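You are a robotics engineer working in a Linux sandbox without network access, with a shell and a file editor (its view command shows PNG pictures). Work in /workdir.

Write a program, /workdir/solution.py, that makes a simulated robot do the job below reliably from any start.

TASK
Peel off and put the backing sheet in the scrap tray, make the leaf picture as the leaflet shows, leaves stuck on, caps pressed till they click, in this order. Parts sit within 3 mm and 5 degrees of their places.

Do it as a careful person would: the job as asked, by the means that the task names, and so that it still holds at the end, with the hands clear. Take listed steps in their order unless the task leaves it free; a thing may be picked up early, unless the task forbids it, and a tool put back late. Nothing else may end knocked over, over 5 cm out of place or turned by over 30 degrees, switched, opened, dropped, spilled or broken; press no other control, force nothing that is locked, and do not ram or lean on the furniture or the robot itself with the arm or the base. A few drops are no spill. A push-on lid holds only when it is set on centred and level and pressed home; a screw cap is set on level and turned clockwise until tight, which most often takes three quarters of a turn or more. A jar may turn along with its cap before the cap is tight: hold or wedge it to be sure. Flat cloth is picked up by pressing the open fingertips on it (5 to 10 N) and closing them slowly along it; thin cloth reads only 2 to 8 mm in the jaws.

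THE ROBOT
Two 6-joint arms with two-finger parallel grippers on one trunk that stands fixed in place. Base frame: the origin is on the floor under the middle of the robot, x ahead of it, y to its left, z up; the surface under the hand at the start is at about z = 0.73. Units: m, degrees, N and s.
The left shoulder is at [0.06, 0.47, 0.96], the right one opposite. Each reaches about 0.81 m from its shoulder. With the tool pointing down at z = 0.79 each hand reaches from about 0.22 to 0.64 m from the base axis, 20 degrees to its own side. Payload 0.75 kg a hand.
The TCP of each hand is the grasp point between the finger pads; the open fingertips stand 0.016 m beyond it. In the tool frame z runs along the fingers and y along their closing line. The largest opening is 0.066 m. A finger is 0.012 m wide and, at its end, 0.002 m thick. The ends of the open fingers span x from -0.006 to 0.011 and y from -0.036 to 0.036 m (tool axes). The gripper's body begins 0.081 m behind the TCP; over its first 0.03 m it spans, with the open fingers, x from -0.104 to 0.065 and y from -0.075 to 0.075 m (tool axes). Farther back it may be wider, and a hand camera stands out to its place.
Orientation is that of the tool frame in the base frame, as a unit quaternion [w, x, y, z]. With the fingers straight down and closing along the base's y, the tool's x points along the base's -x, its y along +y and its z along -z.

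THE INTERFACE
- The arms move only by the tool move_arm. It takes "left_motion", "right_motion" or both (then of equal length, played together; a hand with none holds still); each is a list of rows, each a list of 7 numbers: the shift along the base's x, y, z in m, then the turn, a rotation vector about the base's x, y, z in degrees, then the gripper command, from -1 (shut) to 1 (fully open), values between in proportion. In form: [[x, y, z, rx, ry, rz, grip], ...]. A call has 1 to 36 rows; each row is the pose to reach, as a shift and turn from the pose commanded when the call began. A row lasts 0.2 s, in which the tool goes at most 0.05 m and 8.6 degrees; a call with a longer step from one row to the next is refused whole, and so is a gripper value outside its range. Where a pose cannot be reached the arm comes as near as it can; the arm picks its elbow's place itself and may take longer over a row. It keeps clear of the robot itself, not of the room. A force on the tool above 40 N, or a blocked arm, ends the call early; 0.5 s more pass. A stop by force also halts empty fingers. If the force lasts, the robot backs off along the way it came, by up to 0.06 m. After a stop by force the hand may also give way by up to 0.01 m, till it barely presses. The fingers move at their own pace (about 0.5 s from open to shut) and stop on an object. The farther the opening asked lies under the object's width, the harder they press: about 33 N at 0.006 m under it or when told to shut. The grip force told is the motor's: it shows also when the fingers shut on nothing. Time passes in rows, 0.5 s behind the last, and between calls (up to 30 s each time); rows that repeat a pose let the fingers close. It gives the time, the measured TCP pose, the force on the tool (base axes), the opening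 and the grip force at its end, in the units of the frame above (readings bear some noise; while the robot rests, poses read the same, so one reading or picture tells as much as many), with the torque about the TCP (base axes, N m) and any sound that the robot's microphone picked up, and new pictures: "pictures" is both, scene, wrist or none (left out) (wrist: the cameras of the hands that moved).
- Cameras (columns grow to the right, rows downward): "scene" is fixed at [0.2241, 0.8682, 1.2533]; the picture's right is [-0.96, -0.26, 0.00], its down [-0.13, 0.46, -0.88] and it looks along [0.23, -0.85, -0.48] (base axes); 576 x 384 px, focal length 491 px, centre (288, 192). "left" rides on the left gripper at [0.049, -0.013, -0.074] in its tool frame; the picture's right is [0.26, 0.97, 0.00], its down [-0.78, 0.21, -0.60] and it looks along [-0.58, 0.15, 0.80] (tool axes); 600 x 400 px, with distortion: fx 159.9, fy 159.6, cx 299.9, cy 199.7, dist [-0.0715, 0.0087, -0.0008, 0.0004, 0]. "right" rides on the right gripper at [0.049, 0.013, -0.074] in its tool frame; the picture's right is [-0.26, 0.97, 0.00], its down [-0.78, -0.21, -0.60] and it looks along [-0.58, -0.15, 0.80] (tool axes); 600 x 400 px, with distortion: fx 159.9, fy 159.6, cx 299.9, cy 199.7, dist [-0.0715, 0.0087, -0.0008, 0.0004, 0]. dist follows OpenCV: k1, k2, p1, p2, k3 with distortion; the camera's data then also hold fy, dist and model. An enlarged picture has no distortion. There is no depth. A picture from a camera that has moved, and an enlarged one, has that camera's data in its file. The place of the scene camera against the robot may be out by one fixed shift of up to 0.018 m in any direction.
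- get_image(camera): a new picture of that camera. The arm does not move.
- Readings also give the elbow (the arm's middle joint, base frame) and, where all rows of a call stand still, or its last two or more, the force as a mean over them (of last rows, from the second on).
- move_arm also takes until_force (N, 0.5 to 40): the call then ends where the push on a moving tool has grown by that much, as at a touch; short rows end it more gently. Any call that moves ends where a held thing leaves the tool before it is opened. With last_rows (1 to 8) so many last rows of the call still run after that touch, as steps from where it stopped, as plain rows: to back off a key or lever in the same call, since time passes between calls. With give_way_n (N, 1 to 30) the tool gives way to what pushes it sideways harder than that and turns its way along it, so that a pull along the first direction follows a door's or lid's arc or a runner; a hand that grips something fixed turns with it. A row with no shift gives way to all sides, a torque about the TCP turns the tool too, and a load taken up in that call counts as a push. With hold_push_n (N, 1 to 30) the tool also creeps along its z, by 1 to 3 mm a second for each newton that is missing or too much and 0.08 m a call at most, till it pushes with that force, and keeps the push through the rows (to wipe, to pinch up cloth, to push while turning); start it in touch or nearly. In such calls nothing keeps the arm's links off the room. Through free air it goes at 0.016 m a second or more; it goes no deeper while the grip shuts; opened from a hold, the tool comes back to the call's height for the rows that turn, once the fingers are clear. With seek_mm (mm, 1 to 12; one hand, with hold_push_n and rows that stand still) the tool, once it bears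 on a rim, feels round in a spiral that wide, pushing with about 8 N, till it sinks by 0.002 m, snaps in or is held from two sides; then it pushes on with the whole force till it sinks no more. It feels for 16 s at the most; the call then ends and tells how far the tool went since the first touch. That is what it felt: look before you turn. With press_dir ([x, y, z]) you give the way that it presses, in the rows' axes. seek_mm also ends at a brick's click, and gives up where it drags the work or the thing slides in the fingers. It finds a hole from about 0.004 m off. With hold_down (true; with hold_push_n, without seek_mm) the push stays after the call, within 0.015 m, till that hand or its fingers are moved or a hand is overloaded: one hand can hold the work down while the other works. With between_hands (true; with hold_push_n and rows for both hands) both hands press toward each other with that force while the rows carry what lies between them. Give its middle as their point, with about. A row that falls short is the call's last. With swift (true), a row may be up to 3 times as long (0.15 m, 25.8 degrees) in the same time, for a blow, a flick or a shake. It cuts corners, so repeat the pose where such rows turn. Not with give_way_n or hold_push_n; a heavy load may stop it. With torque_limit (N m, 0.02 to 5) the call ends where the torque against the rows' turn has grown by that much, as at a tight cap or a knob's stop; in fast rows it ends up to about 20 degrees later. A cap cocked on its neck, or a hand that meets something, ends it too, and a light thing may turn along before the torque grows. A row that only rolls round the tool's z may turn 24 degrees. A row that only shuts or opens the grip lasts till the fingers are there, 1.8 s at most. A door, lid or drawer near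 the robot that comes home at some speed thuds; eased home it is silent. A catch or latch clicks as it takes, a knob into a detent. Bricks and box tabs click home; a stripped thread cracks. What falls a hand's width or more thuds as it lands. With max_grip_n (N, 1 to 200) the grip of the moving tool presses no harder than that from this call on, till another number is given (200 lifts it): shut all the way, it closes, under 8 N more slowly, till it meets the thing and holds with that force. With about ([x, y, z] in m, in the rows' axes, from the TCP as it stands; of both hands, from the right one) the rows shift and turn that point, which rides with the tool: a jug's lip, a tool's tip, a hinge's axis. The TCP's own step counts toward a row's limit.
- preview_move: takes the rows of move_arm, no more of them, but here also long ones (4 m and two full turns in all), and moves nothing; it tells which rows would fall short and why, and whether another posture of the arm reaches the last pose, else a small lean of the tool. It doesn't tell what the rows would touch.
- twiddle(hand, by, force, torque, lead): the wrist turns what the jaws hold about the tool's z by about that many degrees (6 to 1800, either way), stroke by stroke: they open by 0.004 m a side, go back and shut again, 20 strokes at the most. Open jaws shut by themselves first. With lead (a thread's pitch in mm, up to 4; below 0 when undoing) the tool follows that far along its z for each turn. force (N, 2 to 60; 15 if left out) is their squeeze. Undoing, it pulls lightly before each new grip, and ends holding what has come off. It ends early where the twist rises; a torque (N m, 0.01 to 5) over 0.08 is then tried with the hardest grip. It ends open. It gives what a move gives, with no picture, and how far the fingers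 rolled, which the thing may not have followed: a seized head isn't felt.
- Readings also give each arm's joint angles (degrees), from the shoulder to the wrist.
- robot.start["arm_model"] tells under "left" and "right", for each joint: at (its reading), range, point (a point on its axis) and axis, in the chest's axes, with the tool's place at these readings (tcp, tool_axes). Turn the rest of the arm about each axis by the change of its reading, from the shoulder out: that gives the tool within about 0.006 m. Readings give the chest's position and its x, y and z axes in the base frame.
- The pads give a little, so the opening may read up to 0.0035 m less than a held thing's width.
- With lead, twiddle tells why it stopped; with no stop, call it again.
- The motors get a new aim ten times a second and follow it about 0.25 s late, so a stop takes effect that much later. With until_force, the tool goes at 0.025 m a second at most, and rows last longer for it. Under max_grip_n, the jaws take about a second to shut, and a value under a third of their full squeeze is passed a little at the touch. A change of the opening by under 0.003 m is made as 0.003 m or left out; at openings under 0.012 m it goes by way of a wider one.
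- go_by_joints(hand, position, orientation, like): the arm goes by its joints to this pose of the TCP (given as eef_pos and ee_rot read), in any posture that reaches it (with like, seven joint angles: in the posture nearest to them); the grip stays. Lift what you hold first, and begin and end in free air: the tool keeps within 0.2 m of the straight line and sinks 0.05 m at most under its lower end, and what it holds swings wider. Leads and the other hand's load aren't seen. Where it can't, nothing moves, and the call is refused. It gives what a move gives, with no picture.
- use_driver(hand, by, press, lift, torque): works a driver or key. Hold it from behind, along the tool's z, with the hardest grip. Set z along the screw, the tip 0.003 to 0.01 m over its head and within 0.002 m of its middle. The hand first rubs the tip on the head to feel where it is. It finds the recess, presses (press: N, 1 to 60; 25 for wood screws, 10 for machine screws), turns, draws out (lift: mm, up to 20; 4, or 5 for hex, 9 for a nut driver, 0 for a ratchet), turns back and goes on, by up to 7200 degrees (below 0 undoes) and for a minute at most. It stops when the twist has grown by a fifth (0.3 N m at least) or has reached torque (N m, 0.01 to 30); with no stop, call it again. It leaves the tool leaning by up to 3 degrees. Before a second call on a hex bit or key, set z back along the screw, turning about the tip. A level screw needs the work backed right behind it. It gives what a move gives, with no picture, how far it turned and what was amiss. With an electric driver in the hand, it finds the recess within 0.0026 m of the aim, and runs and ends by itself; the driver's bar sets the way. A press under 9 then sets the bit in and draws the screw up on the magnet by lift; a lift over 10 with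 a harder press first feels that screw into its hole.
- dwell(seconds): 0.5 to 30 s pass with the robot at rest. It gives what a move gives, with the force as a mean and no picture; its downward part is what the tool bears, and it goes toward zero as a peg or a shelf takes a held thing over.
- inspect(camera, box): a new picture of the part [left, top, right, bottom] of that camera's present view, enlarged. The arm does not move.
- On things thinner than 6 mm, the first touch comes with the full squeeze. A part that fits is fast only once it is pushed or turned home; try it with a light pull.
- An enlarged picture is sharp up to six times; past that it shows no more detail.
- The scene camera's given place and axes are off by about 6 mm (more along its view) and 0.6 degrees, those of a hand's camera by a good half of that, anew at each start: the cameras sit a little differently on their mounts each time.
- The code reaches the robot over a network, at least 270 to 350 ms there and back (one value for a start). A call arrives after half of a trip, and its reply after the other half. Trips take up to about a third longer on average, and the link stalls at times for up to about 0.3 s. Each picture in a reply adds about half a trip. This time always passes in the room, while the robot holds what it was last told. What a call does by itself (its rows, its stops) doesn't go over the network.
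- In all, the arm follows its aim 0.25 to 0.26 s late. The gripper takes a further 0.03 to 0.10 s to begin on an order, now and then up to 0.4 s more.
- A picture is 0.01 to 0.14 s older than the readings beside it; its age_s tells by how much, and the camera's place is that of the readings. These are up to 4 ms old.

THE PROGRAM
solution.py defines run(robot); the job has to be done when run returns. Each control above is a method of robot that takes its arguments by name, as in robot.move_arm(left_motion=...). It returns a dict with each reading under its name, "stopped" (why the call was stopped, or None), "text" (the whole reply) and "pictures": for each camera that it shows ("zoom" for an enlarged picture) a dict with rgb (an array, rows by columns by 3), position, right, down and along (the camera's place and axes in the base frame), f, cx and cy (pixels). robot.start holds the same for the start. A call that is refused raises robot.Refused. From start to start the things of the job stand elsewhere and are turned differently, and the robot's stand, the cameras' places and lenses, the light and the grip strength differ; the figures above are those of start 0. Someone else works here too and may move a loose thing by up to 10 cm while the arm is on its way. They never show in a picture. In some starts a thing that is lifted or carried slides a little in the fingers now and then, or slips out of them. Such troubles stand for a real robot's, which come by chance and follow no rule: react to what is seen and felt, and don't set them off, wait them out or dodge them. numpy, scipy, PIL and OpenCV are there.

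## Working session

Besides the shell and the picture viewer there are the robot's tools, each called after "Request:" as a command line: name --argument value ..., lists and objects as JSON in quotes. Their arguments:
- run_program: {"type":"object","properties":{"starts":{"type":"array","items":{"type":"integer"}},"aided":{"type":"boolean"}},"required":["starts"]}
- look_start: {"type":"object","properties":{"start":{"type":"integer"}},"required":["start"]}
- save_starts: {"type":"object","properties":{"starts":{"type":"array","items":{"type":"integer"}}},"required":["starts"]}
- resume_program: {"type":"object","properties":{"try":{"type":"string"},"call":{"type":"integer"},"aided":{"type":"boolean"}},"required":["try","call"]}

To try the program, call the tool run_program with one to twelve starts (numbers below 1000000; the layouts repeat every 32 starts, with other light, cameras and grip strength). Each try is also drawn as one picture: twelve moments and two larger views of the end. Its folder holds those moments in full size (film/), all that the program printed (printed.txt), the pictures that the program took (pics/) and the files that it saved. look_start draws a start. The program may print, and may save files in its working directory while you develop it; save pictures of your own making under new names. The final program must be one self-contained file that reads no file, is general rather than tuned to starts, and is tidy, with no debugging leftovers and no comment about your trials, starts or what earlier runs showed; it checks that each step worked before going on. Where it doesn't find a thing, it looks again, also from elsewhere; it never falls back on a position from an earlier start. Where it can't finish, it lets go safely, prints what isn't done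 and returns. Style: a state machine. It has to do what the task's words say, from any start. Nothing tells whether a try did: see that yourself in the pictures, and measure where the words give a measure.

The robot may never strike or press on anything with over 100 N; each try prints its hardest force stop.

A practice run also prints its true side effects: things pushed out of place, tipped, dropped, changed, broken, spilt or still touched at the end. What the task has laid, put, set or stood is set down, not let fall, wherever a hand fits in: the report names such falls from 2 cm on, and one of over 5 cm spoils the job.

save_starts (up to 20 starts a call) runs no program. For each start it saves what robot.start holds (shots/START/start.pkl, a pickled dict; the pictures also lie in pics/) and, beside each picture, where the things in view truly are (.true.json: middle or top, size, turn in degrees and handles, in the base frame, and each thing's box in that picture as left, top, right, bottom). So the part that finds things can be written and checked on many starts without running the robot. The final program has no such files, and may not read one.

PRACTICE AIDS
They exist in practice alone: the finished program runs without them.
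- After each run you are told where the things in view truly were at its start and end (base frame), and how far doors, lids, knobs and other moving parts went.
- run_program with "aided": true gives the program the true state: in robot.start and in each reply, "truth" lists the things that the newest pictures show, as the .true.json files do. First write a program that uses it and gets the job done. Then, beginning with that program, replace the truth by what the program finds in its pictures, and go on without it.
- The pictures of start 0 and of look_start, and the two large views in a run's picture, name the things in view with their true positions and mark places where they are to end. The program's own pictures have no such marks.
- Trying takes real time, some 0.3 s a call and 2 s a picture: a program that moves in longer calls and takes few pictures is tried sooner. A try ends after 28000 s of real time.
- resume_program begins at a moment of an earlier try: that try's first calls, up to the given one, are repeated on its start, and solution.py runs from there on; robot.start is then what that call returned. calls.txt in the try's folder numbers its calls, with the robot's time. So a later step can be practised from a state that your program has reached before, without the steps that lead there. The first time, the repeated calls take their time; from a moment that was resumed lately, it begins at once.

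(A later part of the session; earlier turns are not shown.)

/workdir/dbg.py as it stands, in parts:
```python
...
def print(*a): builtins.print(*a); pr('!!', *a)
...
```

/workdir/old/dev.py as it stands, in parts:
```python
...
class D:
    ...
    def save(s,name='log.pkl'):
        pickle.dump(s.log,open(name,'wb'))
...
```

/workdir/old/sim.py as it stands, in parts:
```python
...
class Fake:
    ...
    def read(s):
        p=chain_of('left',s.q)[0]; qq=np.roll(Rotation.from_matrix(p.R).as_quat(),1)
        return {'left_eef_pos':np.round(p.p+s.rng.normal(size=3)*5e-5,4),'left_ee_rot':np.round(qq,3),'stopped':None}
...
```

View /workdir/runs/073_start310/film.png

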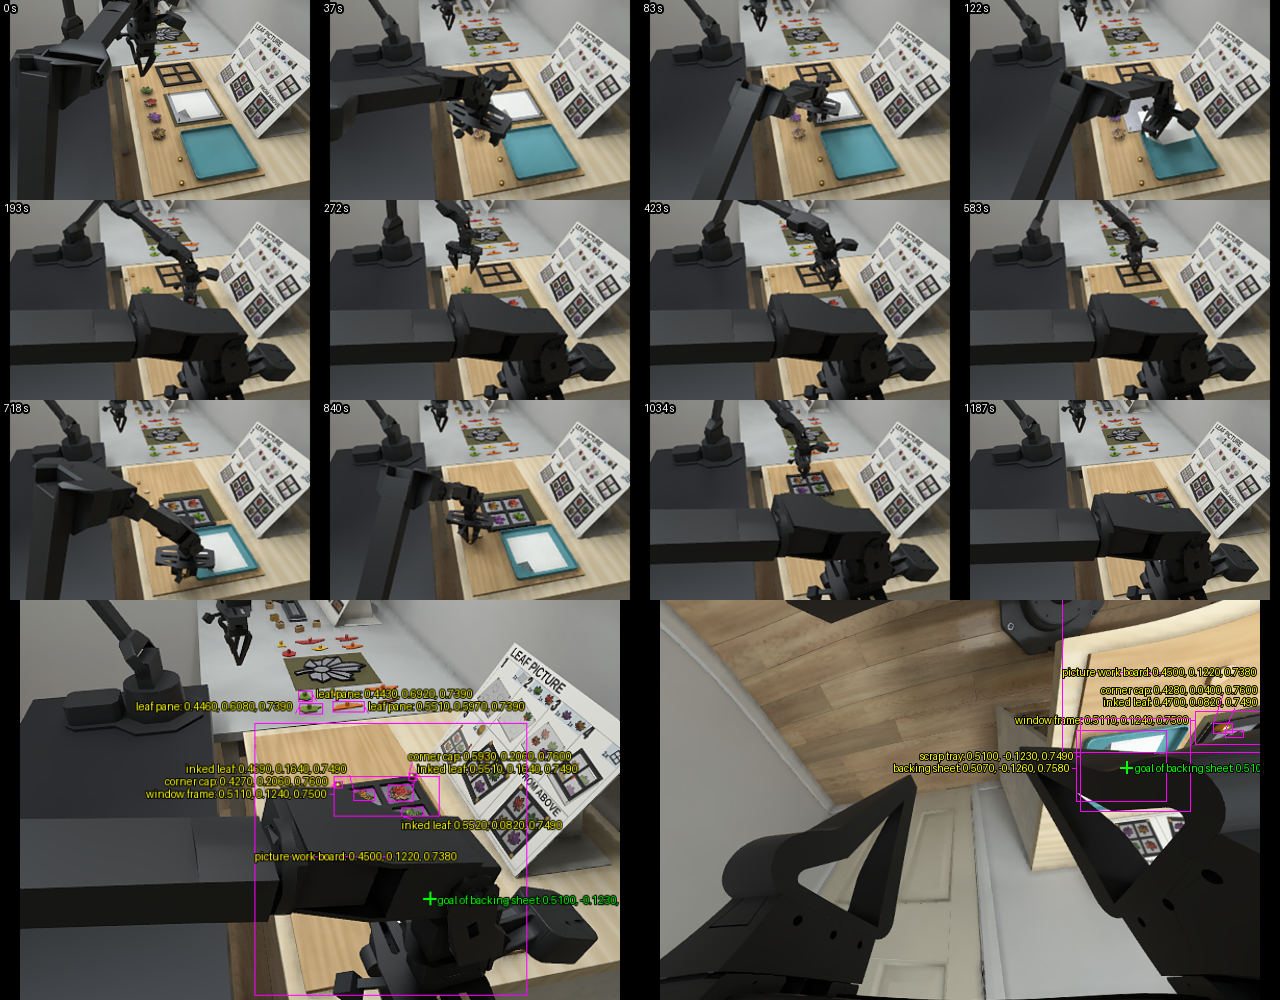

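Request:
run_program --starts '[297,298,299,300,301,302,303,304,305,306,307,308]'

```text
start 297: the program ran to its end; ended at 1176 s after 882 calls; force stops 0; side effects: none; picture: runs/074_start297/film.png
truly, at the start (base frame, m): backing sheet middle [0.56, -0.028, 0.761], turned -90.0 degrees; scrap tray top [0.56, -0.273, 0.743], turned -90.0 degrees; inked leaf middle [0.39, 0.017, 0.75], turned -102.0 degrees; inked leaf middle [0.39, 0.107, 0.75], turned -75.0 degrees; inked leaf middle [0.39, -0.163, 0.75], turned -82.0 degrees; inked leaf middle [0.39, -0.073, 0.75], turned -110.0 degrees; window frame middle [0.56, 0.222, 0.743], turned -88.0 degrees; corner cap middle [0.358, 0.221, 0.745], turned -122.0 degrees; corner cap middle [0.311, 0.138, 0.736], turned 102.0 degrees; corner cap middle [0.385, -0.369, 0.745], turned 124.0 degrees; corner cap middle [0.342, -0.308, 0.745], turned 18.0 degrees; scrap tray middle [0.56, -0.273, 0.749], turned -90.0 degrees; picture work board middle [0.5, -0.028, 0.738], turned -90.0 degrees; foil panel middle [0.56, -0.028, 0.751], turned -90.0 degrees
truly, at the end (base frame, m): backing sheet middle [0.558, -0.272, 0.758], turned -90.0 degrees; scrap tray top [0.56, -0.273, 0.743], turned -90.0 degrees; inked leaf middle [0.599, 0.013, 0.749], turned -64.0 degrees; inked leaf middle [0.6, -0.069, 0.749], turned -114.0 degrees; inked leaf middle [0.518, 0.013, 0.749], turned -50.0 degrees; inked leaf middle [0.519, -0.069, 0.749], turned -125.0 degrees; window frame middle [0.56, -0.028, 0.75], turned -90.0 degrees; corner cap middle [0.642, 0.055, 0.76], turned 160.0 degrees; corner cap middle [0.476, 0.055, 0.76], turned 64.0 degrees; corner cap middle [0.643, -0.111, 0.76],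 turned -120.0 degrees; corner cap middle [0.477, -0.111, 0.76], turned -11.0 degrees; leaf pane middle [0.496, 0.458, 0.739], turned 0.0 degrees; leaf pane middle [0.494, 0.542, 0.739], turned -94.0 degrees; leaf pane middle [0.602, 0.446, 0.739], turned 144.0 degrees; scrap tray middle [0.56, -0.273, 0.749], turned -90.0 degrees; leaf pane middle [0.595, 0.524, 0.739], turned 38.0 degrees
Setback: the red leaf lies off its place
The leaf picture is finished.

start 298: the program ran to its end; ended at 1119 s after 810 calls; force stops 0; side effects: none; picture: runs/074_start298/film.png
truly, at the start (base frame, m): backing sheet middle [0.61, 0.072, 0.761], turned -90.0 degrees; scrap tray top [0.61, -0.173, 0.743], turned -90.0 degrees; inked leaf middle [0.44, 0.117, 0.75], turned -102.0 degrees; inked leaf middle [0.44, 0.207, 0.75], turned -75.0 degrees; inked leaf middle [0.44, -0.063, 0.75], turned -82.0 degrees; inked leaf middle [0.44, 0.027, 0.75], turned -110.0 degrees; window frame middle [0.62, 0.332, 0.743], turned -177.0 degrees; corner cap middle [0.452, 0.389, 0.745], turned 22.0 degrees; corner cap middle [0.36, 0.102, 0.736], turned -4.0 degrees; corner cap middle [0.391, -0.247, 0.745], turned -68.0 degrees; corner cap middle [0.45, -0.157, 0.745], turned -111.0 degrees; picture work board middle [0.55, 0.072, 0.738], turned -90.0 degrees; scrap tray middle [0.61, -0.173, 0.749], turned -90.0 degrees; foil panel middle [0.61, 0.072, 0.751], turned -90.0 degrees
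truly, at the end (base frame, m): backing sheet middle [0.607, -0.177, 0.758], turned -90.0 degrees; scrap tray top [0.61, -0.173, 0.743], turned -90.0 degrees; inked leaf middle [0.651, 0.115, 0.749], turned -65.0 degrees; inked leaf middle [0.65, 0.033, 0.749], turned -115.0 degrees; inked leaf middle [0.569, 0.115, 0.749], turned -50.0 degrees; inked leaf middle [0.568, 0.033, 0.749], turned -125.0 degrees; window frame middle [0.61, 0.073, 0.75], turned 180.0 degrees; corner cap middle [0.693, -0.01, 0.76], turned 75.0 degrees; corner cap middle [0.527, 0.156, 0.76], turned -24.0 degrees; corner cap middle [0.693, 0.156, 0.76], turned -50.0 degrees; corner cap middle [0.527, -0.01, 0.76], turned -31.0 degrees; leaf pane middle [0.546, 0.558, 0.739], turned 0.0 degrees; leaf pane middle [0.652, 0.546, 0.739], turned 144.0 degrees
Setback: the cap isn't where it was
The leaf picture is finished.

start 299: the program ran to its end; ended at 856 s after 665 calls; force stops 0; side effects: none; picture: runs/074_start299/film.png
truly, at the start (base frame, m): backing sheet middle [0.46, 0.122, 0.761], turned -90.0 degrees; scrap tray top [0.46, -0.123, 0.743], turned -90.0 degrees; inked leaf middle [0.29, 0.167, 0.75], turned -102.0 degrees; inked leaf middle [0.29, 0.257, 0.75], turned -75.0 degrees; inked leaf middle [0.29, -0.013, 0.75], turned -82.0 degrees; inked leaf middle [0.29, 0.077, 0.75], turned -110.0 degrees; window frame middle [0.46, 0.372, 0.743], turned -88.0 degrees; corner cap middle [0.299, 0.362, 0.745], turned -139.0 degrees; corner cap middle [0.284, 0.322, 0.745], turned 150.0 degrees; corner cap middle [0.226, 0.123, 0.745], turned -169.0 degrees; corner cap middle [0.267, -0.125, 0.745], turned 145.0 degrees; picture work board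 middle [0.4, 0.122, 0.738], turned -90.0 degrees; foil panel middle [0.46, 0.122, 0.751], turned -90.0 degrees; scrap tray middle [0.46, -0.123, 0.749], turned -90.0 degrees; leaf picture leaflet middle [0.736, 0.121, 0.863], turned -85.0 degrees
truly, at the end (base frame, m): backing sheet middle [0.458, -0.125, 0.758], turned -90.0 degrees; scrap tray top [0.46, -0.123, 0.743], turned -90.0 degrees; inked leaf middle [0.501, 0.163, 0.749], turned -65.0 degrees; inked leaf middle [0.499, 0.082, 0.749], turned -115.0 degrees; inked leaf middle [0.418, 0.163, 0.749], turned -50.0 degrees; inked leaf middle [0.417, 0.082, 0.749], turned -125.0 degrees; window frame middle [0.458, 0.122, 0.75], turned -90.0 degrees; corner cap middle [0.542, 0.039, 0.76], turned -137.0 degrees; corner cap middle [0.376, 0.205, 0.76], turned 142.0 degrees; corner cap middle [0.542, 0.205, 0.76], turned -116.0 degrees; corner cap middle [0.376, 0.039, 0.76], turned 136.0 degrees; leaf pane middle [0.396, 0.608, 0.739], turned 0.0 degrees; leaf pane middle [0.501, 0.597, 0.739], turned 144.0 degrees; leaf pane middle [0.393, 0.692, 0.739], turned -94.0 degrees; leaf pane middle [0.494, 0.674, 0.739], turned 38.0 degrees; picture work board middle [0.4, 0.122, 0.738], turned -90.0 degrees
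The leaf picture is finished.

start 300: the program ran to its end; ended at 934 s after 724 calls; force stops 0; side effects: none; picture: runs/074_start300/film.png
truly, at the start (base frame, m): backing sheet middle [0.46, 0.072, 0.761], turned -90.0 degrees; scrap tray top [0.46, -0.173, 0.743], turned -90.0 degrees; inked leaf middle [0.29, 0.117, 0.75], turned -102.0 degrees; inked leaf middle [0.29, 0.207, 0.75], turned -75.0 degrees; inked leaf middle [0.29, -0.063, 0.75], turned -82.0 degrees; inked leaf middle [0.29, 0.027, 0.75], turned -110.0 degrees; window frame middle [0.46, 0.322, 0.743], turned -88.0 degrees; corner cap middle [0.21, 0.247, 0.736], turned 37.0 degrees; corner cap middle [0.294, 0.398, 0.745], turned -142.0 degrees; corner cap middle [0.216, -0.24, 0.739], turned -33.0 degrees; corner cap middle [0.27, -0.2, 0.745], turned 33.0 degrees; picture work board middle [0.4, 0.072, 0.738], turned -90.0 degrees; foil panel middle [0.46, 0.072, 0.751], turned -90.0 degrees; scrap tray middle [0.46, -0.173, 0.749], turned -90.0 degrees; leaf pane middle [0.396, 0.558, 0.739], turned 0.0 degrees; leaf pane middle [0.502, 0.546, 0.739], turned 144.0 degrees
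truly, at the end (base frame, m): backing sheet middle [0.458, -0.175, 0.758], turned -90.0 degrees; scrap tray top [0.46, -0.173, 0.743], turned -90.0 degrees; inked leaf middle [0.5, 0.113, 0.749], turned -66.0 degrees; inked leaf middle [0.501, 0.029, 0.749], turned -115.0 degrees; inked leaf middle [0.419, 0.113, 0.749], turned -50.0 degrees; inked leaf middle [0.418, 0.03, 0.749], turned -125.0 degrees; window frame middle [0.46, 0.072, 0.75], turned -90.0 degrees; corner cap middle [0.377, 0.155, 0.76], turned 36.0 degrees; corner cap middle [0.543, 0.154, 0.76], turned -141.0 degrees; corner cap middle [0.376, -0.011, 0.76], turned -54.0 degrees; corner cap middle [0.542, -0.012, 0.76], turned 60.0 degrees; leaf pane middle [0.396, 0.558, 0.739], turned 0.0 degrees; leaf pane middle [0.502, 0.546, 0.739], turned 144.0 degrees; leaf pane middle [0.394, 0.642, 0.739], turned -94.0 degrees; leaf pane middle [0.495, 0.624, 0.739], turned 38.0 degrees; scrap tray middle [0.46, -0.173, 0.749], turned -90.0 degrees
Setback: the cap isn't where it was
The leaf picture is finished.

start 301: the program ran to its end; ended at 1071 s after 820 calls; force stops 0; side effects: none; picture: runs/074_start301/film.png
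truly, at the start (base frame, m): backing sheet middle [0.56, -0.028, 0.761], turned -90.0 degrees; scrap tray top [0.56, -0.273, 0.743], turned -90.0 degrees; inked leaf middle [0.39, 0.017, 0.75], turned -102.0 degrees; inked leaf middle [0.39, 0.107, 0.75], turned -75.0 degrees; inked leaf middle [0.39, -0.163, 0.75], turned -82.0 degrees; inked leaf middle [0.39, -0.073, 0.75], turned -110.0 degrees; window frame middle [0.56, 0.222, 0.743], turned -88.0 degrees; corner cap middle [0.315, 0.179, 0.736], turned -173.0 degrees; corner cap middle [0.388, 0.278, 0.745], turned 101.0 degrees; corner cap middle [0.431, -0.362, 0.745], turned -77.0 degrees; corner cap middle [0.335, -0.308, 0.745], turned 135.0 degrees; picture work board middle [0.5, -0.028, 0.738], turned -90.0 degrees; foil panel middle [0.56, -0.028, 0.751], turned -90.0 degrees; scrap tray middle [0.56, -0.273, 0.749], turned -90.0 degrees
truly, at the end (base frame, m): backing sheet middle [0.559, -0.275, 0.758], turned -91.0 degrees; scrap tray top [0.56, -0.273, 0.743], turned -90.0 degrees; inked leaf middle [0.6, 0.014, 0.749], turned -64.0 degrees; inked leaf middle [0.6, -0.068, 0.749], turned -114.0 degrees; inked leaf middle [0.517, 0.014, 0.749], turned -50.0 degrees; inked leaf middle [0.518, -0.068, 0.749], turned -125.0 degrees; window frame middle [0.559, -0.028, 0.75], turned -90.0 degrees; corner cap middle [0.476, 0.056, 0.76], turned 149.0 degrees; corner cap middle [0.642, 0.056, 0.76], turned -9.0 degrees; corner cap middle [0.643, -0.11, 0.76], turned 33.0 degrees; corner cap middle [0.477, -0.11, 0.76], turned 135.0 degrees; scrap tray middle [0.56, -0.273, 0.749], turned -90.0 degrees
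Setback: the orange leaf lies off its place
The leaf picture is finished.

start 302: the program ran to its end; ended at 1019 s after 727 calls; force stops 0; side effects: none; picture: runs/074_start302/film.png
truly, at the start (base frame, m): backing sheet middle [0.51, 0.072, 0.761], turned -90.0 degrees; scrap tray top [0.51, -0.173, 0.743], turned -90.0 degrees; inked leaf middle [0.34, 0.117, 0.75], turned -102.0 degrees; inked leaf middle [0.34, 0.207, 0.75], turned -75.0 degrees; inked leaf middle [0.34, -0.063, 0.75], turned -82.0 degrees; inked leaf middle [0.34, 0.027, 0.75], turned -110.0 degrees; window frame middle [0.51, 0.322, 0.743], turned -88.0 degrees; corner cap middle [0.291, 0.43, 0.745], turned 54.0 degrees; corner cap middle [0.263, -0.003, 0.736], turned -175.0 degrees; corner cap middle [0.303, -0.193, 0.745], turned 167.0 degrees; corner cap middle [0.325, -0.231, 0.745], turned -2.0 degrees; scrap tray middle [0.51, -0.173, 0.749], turned -90.0 degrees; picture work board middle [0.45, 0.072, 0.738], turned -90.0 degrees; foil panel middle [0.51, 0.072, 0.751], turned -90.0 degrees; leaf picture leaflet middle [0.747, 0.041, 0.863], turned -91.0 degrees
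truly, at the end (base frame, m): backing sheet middle [0.509, -0.175, 0.758], turned -90.0 degrees; scrap tray top [0.51, -0.173, 0.743], turned -90.0 degrees; inked leaf middle [0.55, 0.112, 0.749], turned -65.0 degrees; inked leaf middle [0.551, 0.031, 0.749], turned -115.0 degrees; inked leaf middle [0.468, 0.113, 0.749], turned -51.0 degrees; inked leaf middle [0.469, 0.031, 0.749], turned -125.0 degrees; window frame middle [0.509, 0.072, 0.75], turned -90.0 degrees; corner cap middle [0.427, 0.155, 0.76], turned 26.0 degrees; corner cap middle [0.593, 0.155, 0.76], turned -82.0 degrees; corner cap middle [0.427, -0.011, 0.76], turned -152.0 degrees; corner cap middle [0.593, -0.011, 0.76], turned 79.0 degrees; leaf pane middle [0.446, 0.558, 0.739], turned 0.0 degrees; leaf pane middle [0.444, 0.642, 0.739], turned -94.0 degrees; leaf pane middle [0.552, 0.546, 0.739], turned 144.0 degrees; leaf pane middle [0.545, 0.624, 0.739], turned 38.0 degrees; scrap tray middle [0.51, -0.173, 0.749], turned -90.0 degrees
The leaf picture is finished.

start 303: the program ran to its end; ended at 1151 s after 862 calls; force stops 0; side effects: none; picture: runs/074_start303/film.png
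truly, at the start (base frame, m): backing sheet middle [0.61, 0.122, 0.761], turned -90.0 degrees; scrap tray top [0.61, -0.123, 0.743], turned -90.0 degrees; inked leaf middle [0.44, 0.167, 0.75], turned -102.0 degrees; inked leaf middle [0.44, 0.257, 0.75], turned -75.0 degrees; inked leaf middle [0.44, -0.013, 0.75], turned -82.0 degrees; inked leaf middle [0.44, 0.077, 0.75], turned -110.0 degrees; window frame middle [0.61, 0.372, 0.743], turned -88.0 degrees; corner cap middle [0.363, 0.181, 0.736], turned -44.0 degrees; corner cap middle [0.366, 0.145, 0.736], turned -150.0 degrees; corner cap middle [0.377, -0.023, 0.745], turned 126.0 degrees; corner cap middle [0.456, -0.182, 0.745], turned 11.0 degrees; picture work board middle [0.55, 0.122, 0.738], turned -90.0 degrees; foil panel middle [0.61, 0.122, 0.751], turned -90.0 degrees
truly, at the end (base frame, m): backing sheet middle [0.61, -0.123, 0.758], turned -90.0 degrees; scrap tray top [0.61, -0.123, 0.743], turned -90.0 degrees; inked leaf middle [0.65, 0.162, 0.749], turned -66.0 degrees; inked leaf middle [0.65, 0.08, 0.749], turned -115.0 degrees; inked leaf middle [0.569, 0.163, 0.749], turned -50.0 degrees; inked leaf middle [0.569, 0.081, 0.749], turned -125.0 degrees; window frame middle [0.61, 0.122, 0.75], turned -90.0 degrees; corner cap middle [0.527, 0.039, 0.76], turned -79.0 degrees; corner cap middle [0.527, 0.205, 0.76], turned -174.0 degrees; corner cap middle [0.693, 0.204, 0.76], turned 141.0 degrees; corner cap middle [0.693, 0.038, 0.76], turned 37.0 degrees; leaf pane middle [0.546, 0.609, 0.739], turned 0.0 degrees; leaf pane middle [0.543, 0.692, 0.739], turned -94.0 degrees; leaf pane middle [0.651, 0.597, 0.739], turned 144.0 degrees; leaf pane middle [0.644, 0.675, 0.739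], turned 38.0 degrees
Setback: the frame isn't where it was
The leaf picture is finished.

start 304: the program ran to its end; ended at 1242 s after 915 calls; force stops 0; side effects: none; picture: runs/074_start304/film.png
truly, at the start (base frame, m): backing sheet middle [0.51, 0.022, 0.761], turned -90.0 degrees; scrap tray top [0.51, -0.223, 0.743], turned -90.0 degrees; inked leaf middle [0.34, 0.067, 0.75], turned -102.0 degrees; inked leaf middle [0.34, 0.157, 0.75], turned -75.0 degrees; inked leaf middle [0.34, -0.113, 0.75], turned -82.0 degrees; inked leaf middle [0.34, -0.023, 0.75], turned -110.0 degrees; window frame middle [0.51, 0.272, 0.743], turned -88.0 degrees; corner cap middle [0.357, 0.346, 0.745], turned 83.0 degrees; corner cap middle [0.287, 0.227, 0.745], turned 123.0 degrees; corner cap middle [0.313, -0.281, 0.745], turned 88.0 degrees; corner cap middle [0.278, -0.125, 0.745], turned 32.0 degrees; scrap tray middle [0.51, -0.223, 0.749], turned -90.0 degrees; picture work board middle [0.45, 0.022, 0.738], turned -90.0 degrees; foil panel middle [0.51, 0.022, 0.751], turned -90.0 degrees
truly, at the end (base frame, m): backing sheet middle [0.507, -0.225, 0.758], turned -89.0 degrees; scrap tray top [0.51, -0.223, 0.743], turned -90.0 degrees; inked leaf middle [0.551, 0.061, 0.749], turned -65.0 degrees; inked leaf middle [0.549, -0.018, 0.749], turned -115.0 degrees; inked leaf middle [0.468, 0.062, 0.749], turned -50.0 degrees; inked leaf middle [0.468, -0.019, 0.749], turned -125.0 degrees; window frame middle [0.509, 0.022, 0.75], turned -90.0 degrees; corner cap middle [0.592, 0.105, 0.76], turned 9.0 degrees; corner cap middle [0.426, 0.104, 0.76], turned 120.0 degrees; corner cap middle [0.593, -0.061, 0.76], turned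 49.0 degrees; corner cap middle [0.427, -0.062, 0.76], turned -82.0 degrees; leaf pane middle [0.446, 0.508, 0.739], turned 0.0 degrees; scrap tray middle [0.51, -0.223, 0.749], turned -90.0 degrees; leaf pane middle [0.552, 0.496, 0.739], turned 144.0 degrees; leaf pane middle [0.545, 0.574, 0.739], turned 38.0 degrees
Setback: the green leaf lies off its place
Setback: the cap isn't where it was
The leaf picture is finished.

start 305: the program ran to its end; ended at 1018 s after 744 calls; force stops 0; side effects: none; picture: runs/074_start305/film.png
truly, at the start (base frame, m): backing sheet middle [0.51, -0.028, 0.761], turned -90.0 degrees; scrap tray top [0.51, -0.273, 0.743], turned -90.0 degrees; inked leaf middle [0.34, 0.017, 0.75], turned -102.0 degrees; inked leaf middle [0.34, 0.107, 0.75], turned -75.0 degrees; inked leaf middle [0.34, -0.163, 0.75], turned -82.0 degrees; inked leaf middle [0.34, -0.073, 0.75], turned -110.0 degrees; window frame middle [0.51, 0.222, 0.743], turned -88.0 degrees; corner cap middle [0.295, 0.258, 0.745], turned 123.0 degrees; corner cap middle [0.282, 0.072, 0.745], turned -109.0 degrees; corner cap middle [0.304, -0.24, 0.745], turned 110.0 degrees; corner cap middle [0.301, -0.329, 0.745], turned 17.0 degrees; picture work board middle [0.45, -0.028, 0.738], turned -90.0 degrees; scrap tray middle [0.51, -0.273, 0.749], turned -90.0 degrees; foil panel middle [0.51, -0.028, 0.751], turned -90.0 degrees
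truly, at the end (base frame, m): backing sheet middle [0.509, -0.275, 0.758], turned -90.0 degrees; scrap tray top [0.51, -0.273, 0.743], turned -90.0 degrees; inked leaf middle [0.552, 0.013, 0.749], turned -65.0 degrees; inked leaf middle [0.552, -0.069, 0.749], turned -114.0 degrees; inked leaf middle [0.469, 0.012, 0.749], turned -50.0 degrees; inked leaf middle [0.471, -0.068, 0.749], turned -125.0 degrees; window frame middle [0.511, -0.027, 0.75], turned -90.0 degrees; corner cap middle [0.594, 0.055, 0.76], turned 39.0 degrees; corner cap middle [0.428, 0.055, 0.76], turned -114.0 degrees; corner cap middle [0.594, -0.111, 0.76], turned -172.0 degrees; corner cap middle [0.428, -0.111, 0.76], turned 43.0 degrees; leaf pane middle [0.446, 0.458, 0.739], turned 0.0 degrees; leaf pane middle [0.443, 0.542, 0.739], turned -94.0 degrees; scrap tray middle [0.51, -0.273, 0.749], turned -90.0 degrees; leaf pane middle [0.551, 0.447, 0.739], turned 144.0 degrees; leaf pane middle [0.545, 0.524, 0.739], turned 38.0 degrees
The leaf picture is finished.

start 306: the program ran to its end; ended at 1046 s after 803 calls; force stops 0; side effects: none; picture: runs/074_start306/film.png
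truly, at the start (base frame, m): backing sheet middle [0.51, 0.022, 0.761], turned -90.0 degrees; scrap tray top [0.51, -0.223, 0.743], turned -90.0 degrees; inked leaf middle [0.34, 0.067, 0.75], turned -102.0 degrees; inked leaf middle [0.34, 0.157, 0.75], turned -75.0 degrees; inked leaf middle [0.34, -0.113, 0.75], turned -82.0 degrees; inked leaf middle [0.34, -0.023, 0.75], turned -110.0 degrees; window frame middle [0.51, 0.272, 0.743], turned -88.0 degrees; corner cap middle [0.349, 0.361, 0.745], turned -67.0 degrees; corner cap middle [0.388, 0.318, 0.745], turned 60.0 degrees; corner cap middle [0.376, -0.246, 0.745], turned -161.0 degrees; corner cap middle [0.294, -0.203, 0.745], turned -114.0 degrees; picture work board middle [0.45, 0.022, 0.738], turned -90.0 degrees; scrap tray middle [0.51, -0.223, 0.749], turned -90.0 degrees; foil panel middle [0.51, 0.022, 0.751], turned -90.0 degrees
truly, at the end (base frame, m): backing sheet middle [0.508, -0.224, 0.758], turned -89.0 degrees; scrap tray top [0.51, -0.223, 0.743], turned -90.0 degrees; inked leaf middle [0.551, 0.064, 0.749], turned -65.0 degrees; inked leaf middle [0.55, -0.018, 0.749], turned -115.0 degrees; inked leaf middle [0.469, 0.064, 0.749], turned -50.0 degrees; inked leaf middle [0.469, -0.018, 0.749], turned -125.0 degrees; window frame middle [0.511, 0.022, 0.75], turned -90.0 degrees; corner cap middle [0.427, 0.106, 0.76], turned -92.0 degrees; corner cap middle [0.593, 0.106, 0.76], turned 107.0 degrees; corner cap middle [0.593, -0.06, 0.76], turned -97.0 degrees; corner cap middle [0.427, -0.06, 0.76], turned -150.0 degrees; leaf pane middle [0.551, 0.497, 0.739], turned 144.0 degrees; scrap tray middle [0.51, -0.223, 0.749], turned -90.0 degrees; leaf pane middle [0.671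, 0.512, 0.74], turned 86.0 degrees
Setback: the orange leaf lies off its place
Setback: the cap isn't where it was
The leaf picture is finished.

start 307: the program ran to its end; ended at 1086 s after 763 calls; force stops 0; side effects: none; picture: runs/074_start307/film.png
truly, at the start (base frame, m): backing sheet middle [0.51, 0.022, 0.761], turned -90.0 degrees; scrap tray top [0.51, -0.223, 0.743], turned -90.0 degrees; inked leaf middle [0.34, 0.067, 0.75], turned -102.0 degrees; inked leaf middle [0.34, 0.157, 0.75], turned -75.0 degrees; inked leaf middle [0.34, -0.113, 0.75], turned -82.0 degrees; inked leaf middle [0.34, -0.023, 0.75], turned -110.0 degrees; window frame middle [0.51, 0.272, 0.743], turned -88.0 degrees; corner cap middle [0.281, 0.103, 0.745], turned 92.0 degrees; corner cap middle [0.277, 0.04, 0.745], turned -130.0 degrees; corner cap middle [0.353, -0.352, 0.736], turned -13.0 degrees; corner cap middle [0.261, -0.024, 0.736], turned -166.0 degrees; scrap tray middle [0.51, -0.223, 0.749], turned -90.0 degrees; picture work board middle [0.45, 0.022, 0.738], turned -90.0 degrees; foil panel middle [0.51, 0.022, 0.751], turned -90.0 degrees
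truly, at the end (base frame, m): backing sheet middle [0.508, -0.226, 0.758], turned -90.0 degrees; scrap tray top [0.51, -0.223, 0.743], turned -90.0 degrees; inked leaf middle [0.55, 0.062, 0.749], turned -66.0 degrees; inked leaf middle [0.55, -0.02, 0.749], turned -116.0 degrees; inked leaf middle [0.469, 0.063, 0.749], turned -50.0 degrees; inked leaf middle [0.468, -0.018, 0.749], turned -125.0 degrees; window frame middle [0.51, 0.022, 0.75], turned -90.0 degrees; corner cap middle [0.593, -0.062, 0.76], turned 165.0 degrees; corner cap middle [0.427, -0.061, 0.76], turned -19.0 degrees; corner cap middle [0.594, 0.104, 0.76], turned -75.0 degrees; leaf pane middle [0.446, 0.508, 0.739], turned 0.0 degrees; leaf pane middle [0.443, 0.592, 0.739], turned -94.0 degrees; leaf pane middle [0.551, 0.497, 0.739], turned 144.0 degrees; leaf pane middle [0.545, 0.574, 0.739], turned 38.0 degrees; scrap tray middle [0.51, -0.223, 0.749], turned -90.0 degrees
The leaf picture is finished.

start 308: the program ran to its end; ended at 952 s after 696 calls; force stops 0; side effects: none; picture: runs/074_start308/film.png
truly, at the start (base frame, m): backing sheet middle [0.46, -0.028, 0.761], turned -90.0 degrees; scrap tray top [0.46, -0.273, 0.743], turned -90.0 degrees; inked leaf middle [0.29, 0.017, 0.75], turned -102.0 degrees; inked leaf middle [0.29, 0.107, 0.75], turned -75.0 degrees; inked leaf middle [0.29, -0.163, 0.75], turned -82.0 degrees; inked leaf middle [0.29, -0.073, 0.75], turned -110.0 degrees; window frame middle [0.46, 0.222, 0.743], turned -88.0 degrees; corner cap middle [0.309, 0.299, 0.745], turned 138.0 degrees; corner cap middle [0.208, -0.07, 0.736], turned 0.0 degrees; corner cap middle [0.252, -0.226, 0.745], turned 11.0 degrees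; corner cap middle [0.294, -0.37, 0.745], turned 5.0 degrees; picture work board middle [0.4, -0.028, 0.738], turned -90.0 degrees; foil panel middle [0.46, -0.028, 0.751], turned -90.0 degrees; scrap tray middle [0.46, -0.273, 0.749], turned -90.0 degrees
truly, at the end (base frame, m): backing sheet middle [0.459, -0.272, 0.758], turned -89.0 degrees; scrap tray top [0.46, -0.273, 0.743], turned -90.0 degrees; inked leaf middle [0.501, 0.012, 0.749], turned -66.0 degrees; inked leaf middle [0.499, -0.07, 0.749], turned -115.0 degrees; inked leaf middle [0.42, 0.013, 0.749], turned -50.0 degrees; inked leaf middle [0.419, -0.068, 0.749], turned -125.0 degrees; window frame middle [0.46, -0.028, 0.75], turned -90.0 degrees; corner cap middle [0.377, 0.055, 0.76], turned 113.0 degrees; corner cap middle [0.543, 0.054, 0.76], turned -73.0 degrees; corner cap middle [0.542, -0.112, 0.76], turned -42.0 degrees; corner cap middle [0.376, -0.111, 0.76], turned 21.0 degrees; leaf pane middle [0.396, 0.458, 0.739], turned 0.0 degrees; leaf pane middle [0.393, 0.542, 0.739], turned -94.0 degrees; scrap tray middle [0.46, -0.273, 0.749], turned -90.0 degrees; leaf pane middle [0.501, 0.447, 0.739], turned 144.0 degrees; leaf pane middle [0.495, 0.524, 0.739], turned 38.0 degrees
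The leaf picture is finished.
```

```bash
cd /workdir; cat > /tmp/truth_074.txt <<'E'
297 560 -28 | 599 13 600 -69 518 13 519 -69 | 642 55 476 55 643 -111 477 -111
298 610 72 | 651 115 650 33 569 115 568 33 | 693 -10 527 156 693 156 527 -10
299 460 122 | 501 163 499 82 418 163 417 82 | 542 39 376 205 542 205 376 39
300 460 72 | 500 113 501 29 419 113 418 30 | 377 155 543 154 376 -11 542 -12
301 560 -28 | 600 14 600 -68 517 14 518 -68 | 476 56 642 56 643 -110 477 -110
302 510 72 | 550 112 551 31 468 113 469 31 | 427 155 593 155 427 -11 593 -11
303 610 122 | 650 162 650 80 569 163 569 81 | 527 39 527 205 693 204 693 38
304 510 22 | 551 61 549 -18 468 62 468 -19 | 592 105 426 104 593 -61 427 -62
305 510 -28 | 552 13 552 -69 469 12 471 -68 | 594 55 428 55 594 -111 428 -111
306 510 22 | 551 64 550 -18 469 64 469 -18 | 427 106 593 106 593 -60 427 -60
307 510 22 | 550 62 550 -20 469 63 468 -18 | 593 -62 427 -61 594 104
308 460 -28 | 501 12 499 -70 420 13 419 -68 | 377 55 543 54 542 -112 376 -111
E
python /tmp/cmp.py 074; ls runs/074_start307/pics/*.png | tail -4; grep -c -i 'snap\|click' runs/074_start307/calls.txt; tail -3 runs/074_start307/calls.txt | cut -c1-200; python - <<'P'
import glob
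from PIL import Image
fs=sorted(glob.glob('/workdir/runs/074_start307/pics/*.png'))[-2:]
ims=[Image.open(f).convert('RGB') for f in fs]
W=sum(i.width for i in ims); m=Image.new('RGB',(W,max(i.height for i in ims))); x=0
for i in ims: m.paste(i,(x,0)); x+=i.width
m.save('/tmp/m.png'); print(fs, m.size)
P
```

```text
297 (-1.4,-0.1) (-0.6,-0.1) (-0.4, 0.1) ( 0.4, 0.1) max 1.4 abs 2.0
298 ( 0.0, 1.0) (-1.0, 1.0) ( 0.0, 1.0) (-1.0, 1.0) max 1.4 abs 2.2
299 ( 1.0,-0.0) (-1.0, 1.0) ( 0.0, 0.0) (-1.0, 1.0) max 1.4 abs 2.2
300 (-0.8, 0.7) ( 0.8,-1.2) ( 0.3, 0.3) (-0.2,-0.7) max 1.5 abs 2.0
301 (-0.4,-0.1) (-0.6,-0.1) (-1.4, 0.1) (-0.6, 0.1) max 1.4 abs 2.2
302 (-1.0,-1.0) ( 0.0, 0.0) (-1.0, 0.0) ( 0.0, 0.0) max 1.4 abs 1.4
303 (-1.1,-0.4) (-0.9,-0.4) (-0.1, 0.4) ( 0.1, 0.4) max 1.2 abs 1.4
304 ( 0.7,-1.8) (-1.7, 1.3) (-0.3,-0.3) (-0.7, 0.8) max 2.1 abs 2.2
305 ( 0.0, 0.0) ( 0.0, 0.0) (-1.0,-1.0) ( 1.0, 1.0) max 1.4 abs 2.2
306 (-0.0, 0.0) (-1.0, 0.0) (-0.0,-0.0) ( 0.0,-0.0) max 1.0 abs 1.4
307 (-1.7,-0.3) (-1.3,-0.3) (-0.7, 0.2) (-1.3, 1.2) max 1.8 abs 1.4
308 ( 0.3,-0.3) (-1.3,-0.3) ( 1.3, 0.3) ( 0.7, 1.3) max 1.5 abs 2.2
runs/074_start307/pics/818_left.png
runs/074_start307/pics/819_zoom.png
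runs/074_start307/pics/820_left.png
runs/074_start307/pics/821_zoom.png
0
761 1081.1 s move_arm
762 1081.8 s inspect
763 1086.2 s move_arm
['/workdir/runs/074_start307/pics/820_left.png', '/workdir/runs/074_start307/pics/821_zoom.png'] (1200, 400)
```

View /tmp/m.png

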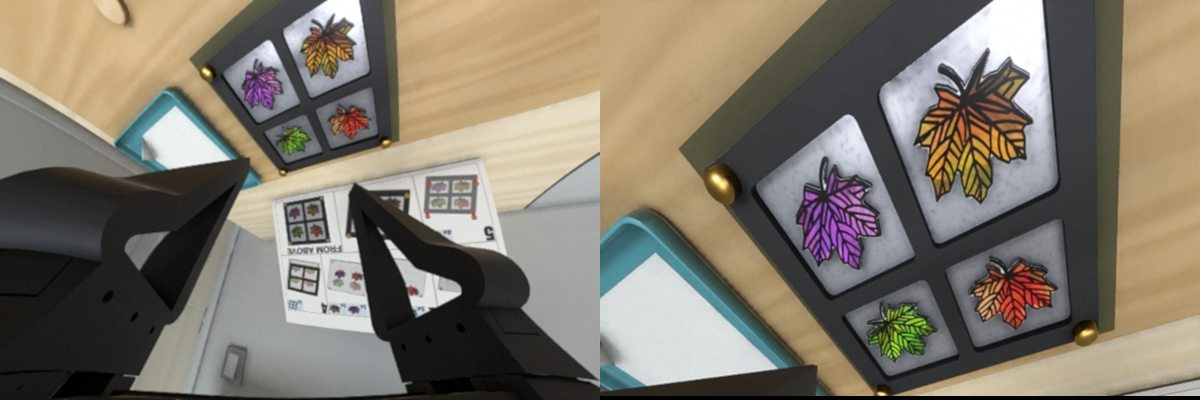

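```bash
cd /workdir; ls runs/074_start307/pics/*.png | tail -16 | tr '\n' ' '; ls runs/074_start307/film; python - <<'P'
import glob
from PIL import Image
fs=sorted(glob.glob('/workdir/runs/074_start307/pics/*_left.png'))[-7:-1]
m=Image.new('RGB',(1350,600))
for k,f in enumerate(fs): m.paste(Image.open(f).convert('RGB').resize((450,300)),(k%3*450,k//3*300))
m.save('/tmp/m.png'); print(fs)
P
```

```text
runs/074_start307/pics/772_left.png runs/074_start307/pics/773_zoom.png runs/074_start307/pics/787_left.png runs/074_start307/pics/790_left.png runs/074_start307/pics/791_zoom.png runs/074_start307/pics/794_left.png runs/074_start307/pics/795_zoom.png runs/074_start307/pics/799_left.png runs/074_start307/pics/800_zoom.png runs/074_start307/pics/806_left.png runs/074_start307/pics/807_zoom.png runs/074_start307/pics/815_left.png runs/074_start307/pics/818_left.png runs/074_start307/pics/819_zoom.png runs/074_start307/pics/820_left.png runs/074_start307/pics/821_zoom.png 00_0s.png
01_36s.png
02_84s.png
03_125s.png
04_179s.png
05_254s.png
06_393s.png
07_538s.png
08_663s.png
09_774s.png
10_952s.png
11_1086s.png
['/workdir/runs/074_start307/pics/790_left.png', '/workdir/runs/074_start307/pics/794_left.png', '/workdir/runs/074_start307/pics/799_left.png', '/workdir/runs/074_start307/pics/806_left.png', '/workdir/runs/074_start307/pics/815_left.png', '/workdir/runs/074_start307/pics/818_left.png']
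```

View /tmp/m.png

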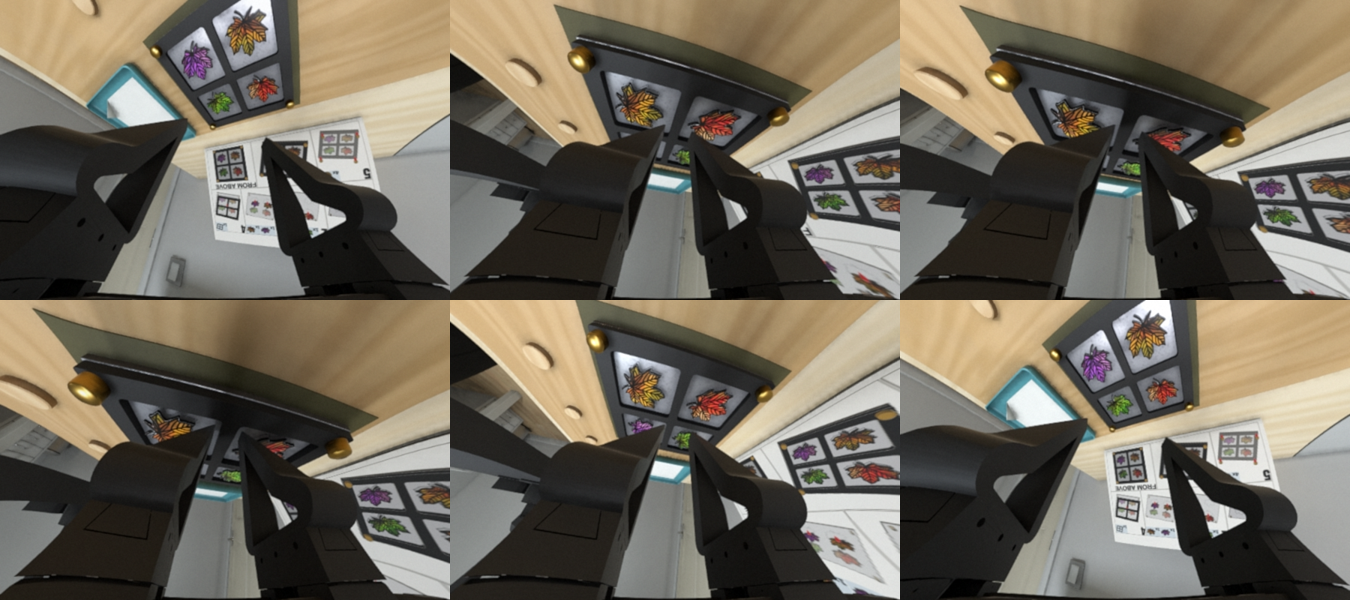

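```bash
cd /workdir; sed -n 1,45p solution.py; grep -n '#' solution.py | grep -v -- '-----'; grep -n -i 'open(\|pickle\|truth\|debug\|start [0-9]\|earlier\|TODO' solution.py; cmp solution.py old/solution_final_073.py && echo same; python - <<'P'
import ast,re,collections
s=open('/workdir/solution.py').read(); t=ast.parse(s)
names=collections.Counter(re.findall(r'[A-Za-z_]\w*',s))
defs=set()
for n in ast.walk(t):
    if isinstance(n,(ast.FunctionDef,ast.ClassDef)): defs.add(n.name)
    if isinstance(n,(ast.Import,ast.ImportFrom)): defs|={a.asname or a.name for a in n.names}
    if isinstance(n,ast.Name) and isinstance(n.ctx,ast.Store): defs.add(n.id)
    if isinstance(n,ast.Attribute) and isinstance(n.ctx,ast.Store): defs.add(n.attr)
print('used once:',[d for d in defs if names[d]<2])
P
```

```text
"""Makes the leaf picture: backing sheet to the tray, four leaves, the frame and four corner caps.

The hand cameras do all the seeing. Models of the parts are fitted to the edges in their pictures, together
with the errors of the arm that carries the camera, in a frame that is tied to the mat on the work board."""

from collections import Counter, namedtuple
from enum import Enum, auto
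from functools import partial
from itertools import permutations, product

import cv2
import numpy as np
from scipy.ndimage import gaussian_filter, gaussian_filter1d, maximum_filter, uniform_filter
from scipy.optimize import linprog
from scipy.spatial.transform import Rotation

MM = 0.001
DEG = np.pi / 180
AHEAD, LEFT, UP = np.eye(3)


class Setback(Exception):
    """A step didn't work."""


# ---------------------------------------------------------------- geometry

def turn(vector):
    """Rotation matrices of rotation vectors (radians)."""
    return Rotation.from_rotvec(np.reshape(vector, (-1, 3))).as_matrix().reshape(*np.shape(vector), 3)


def turn_of(matrix):
    return Rotation.from_matrix(matrix).as_rotvec()


def times(amounts, vector):
    return np.asarray(amounts, float)[..., None] * vector


def turned(matrix, vector):
    return np.einsum("...ij,...j->...i", matrix, vector)


def length(v):
514:# The leaflet's picture, in its order: colour, hue, outline, window of the frame, turn.
1458:# A hand takes a part from start to goal; tool is its pose in the frame of the part.
same
used once: ['__sub__', '__matmul__', '__call__', '__len__']
```

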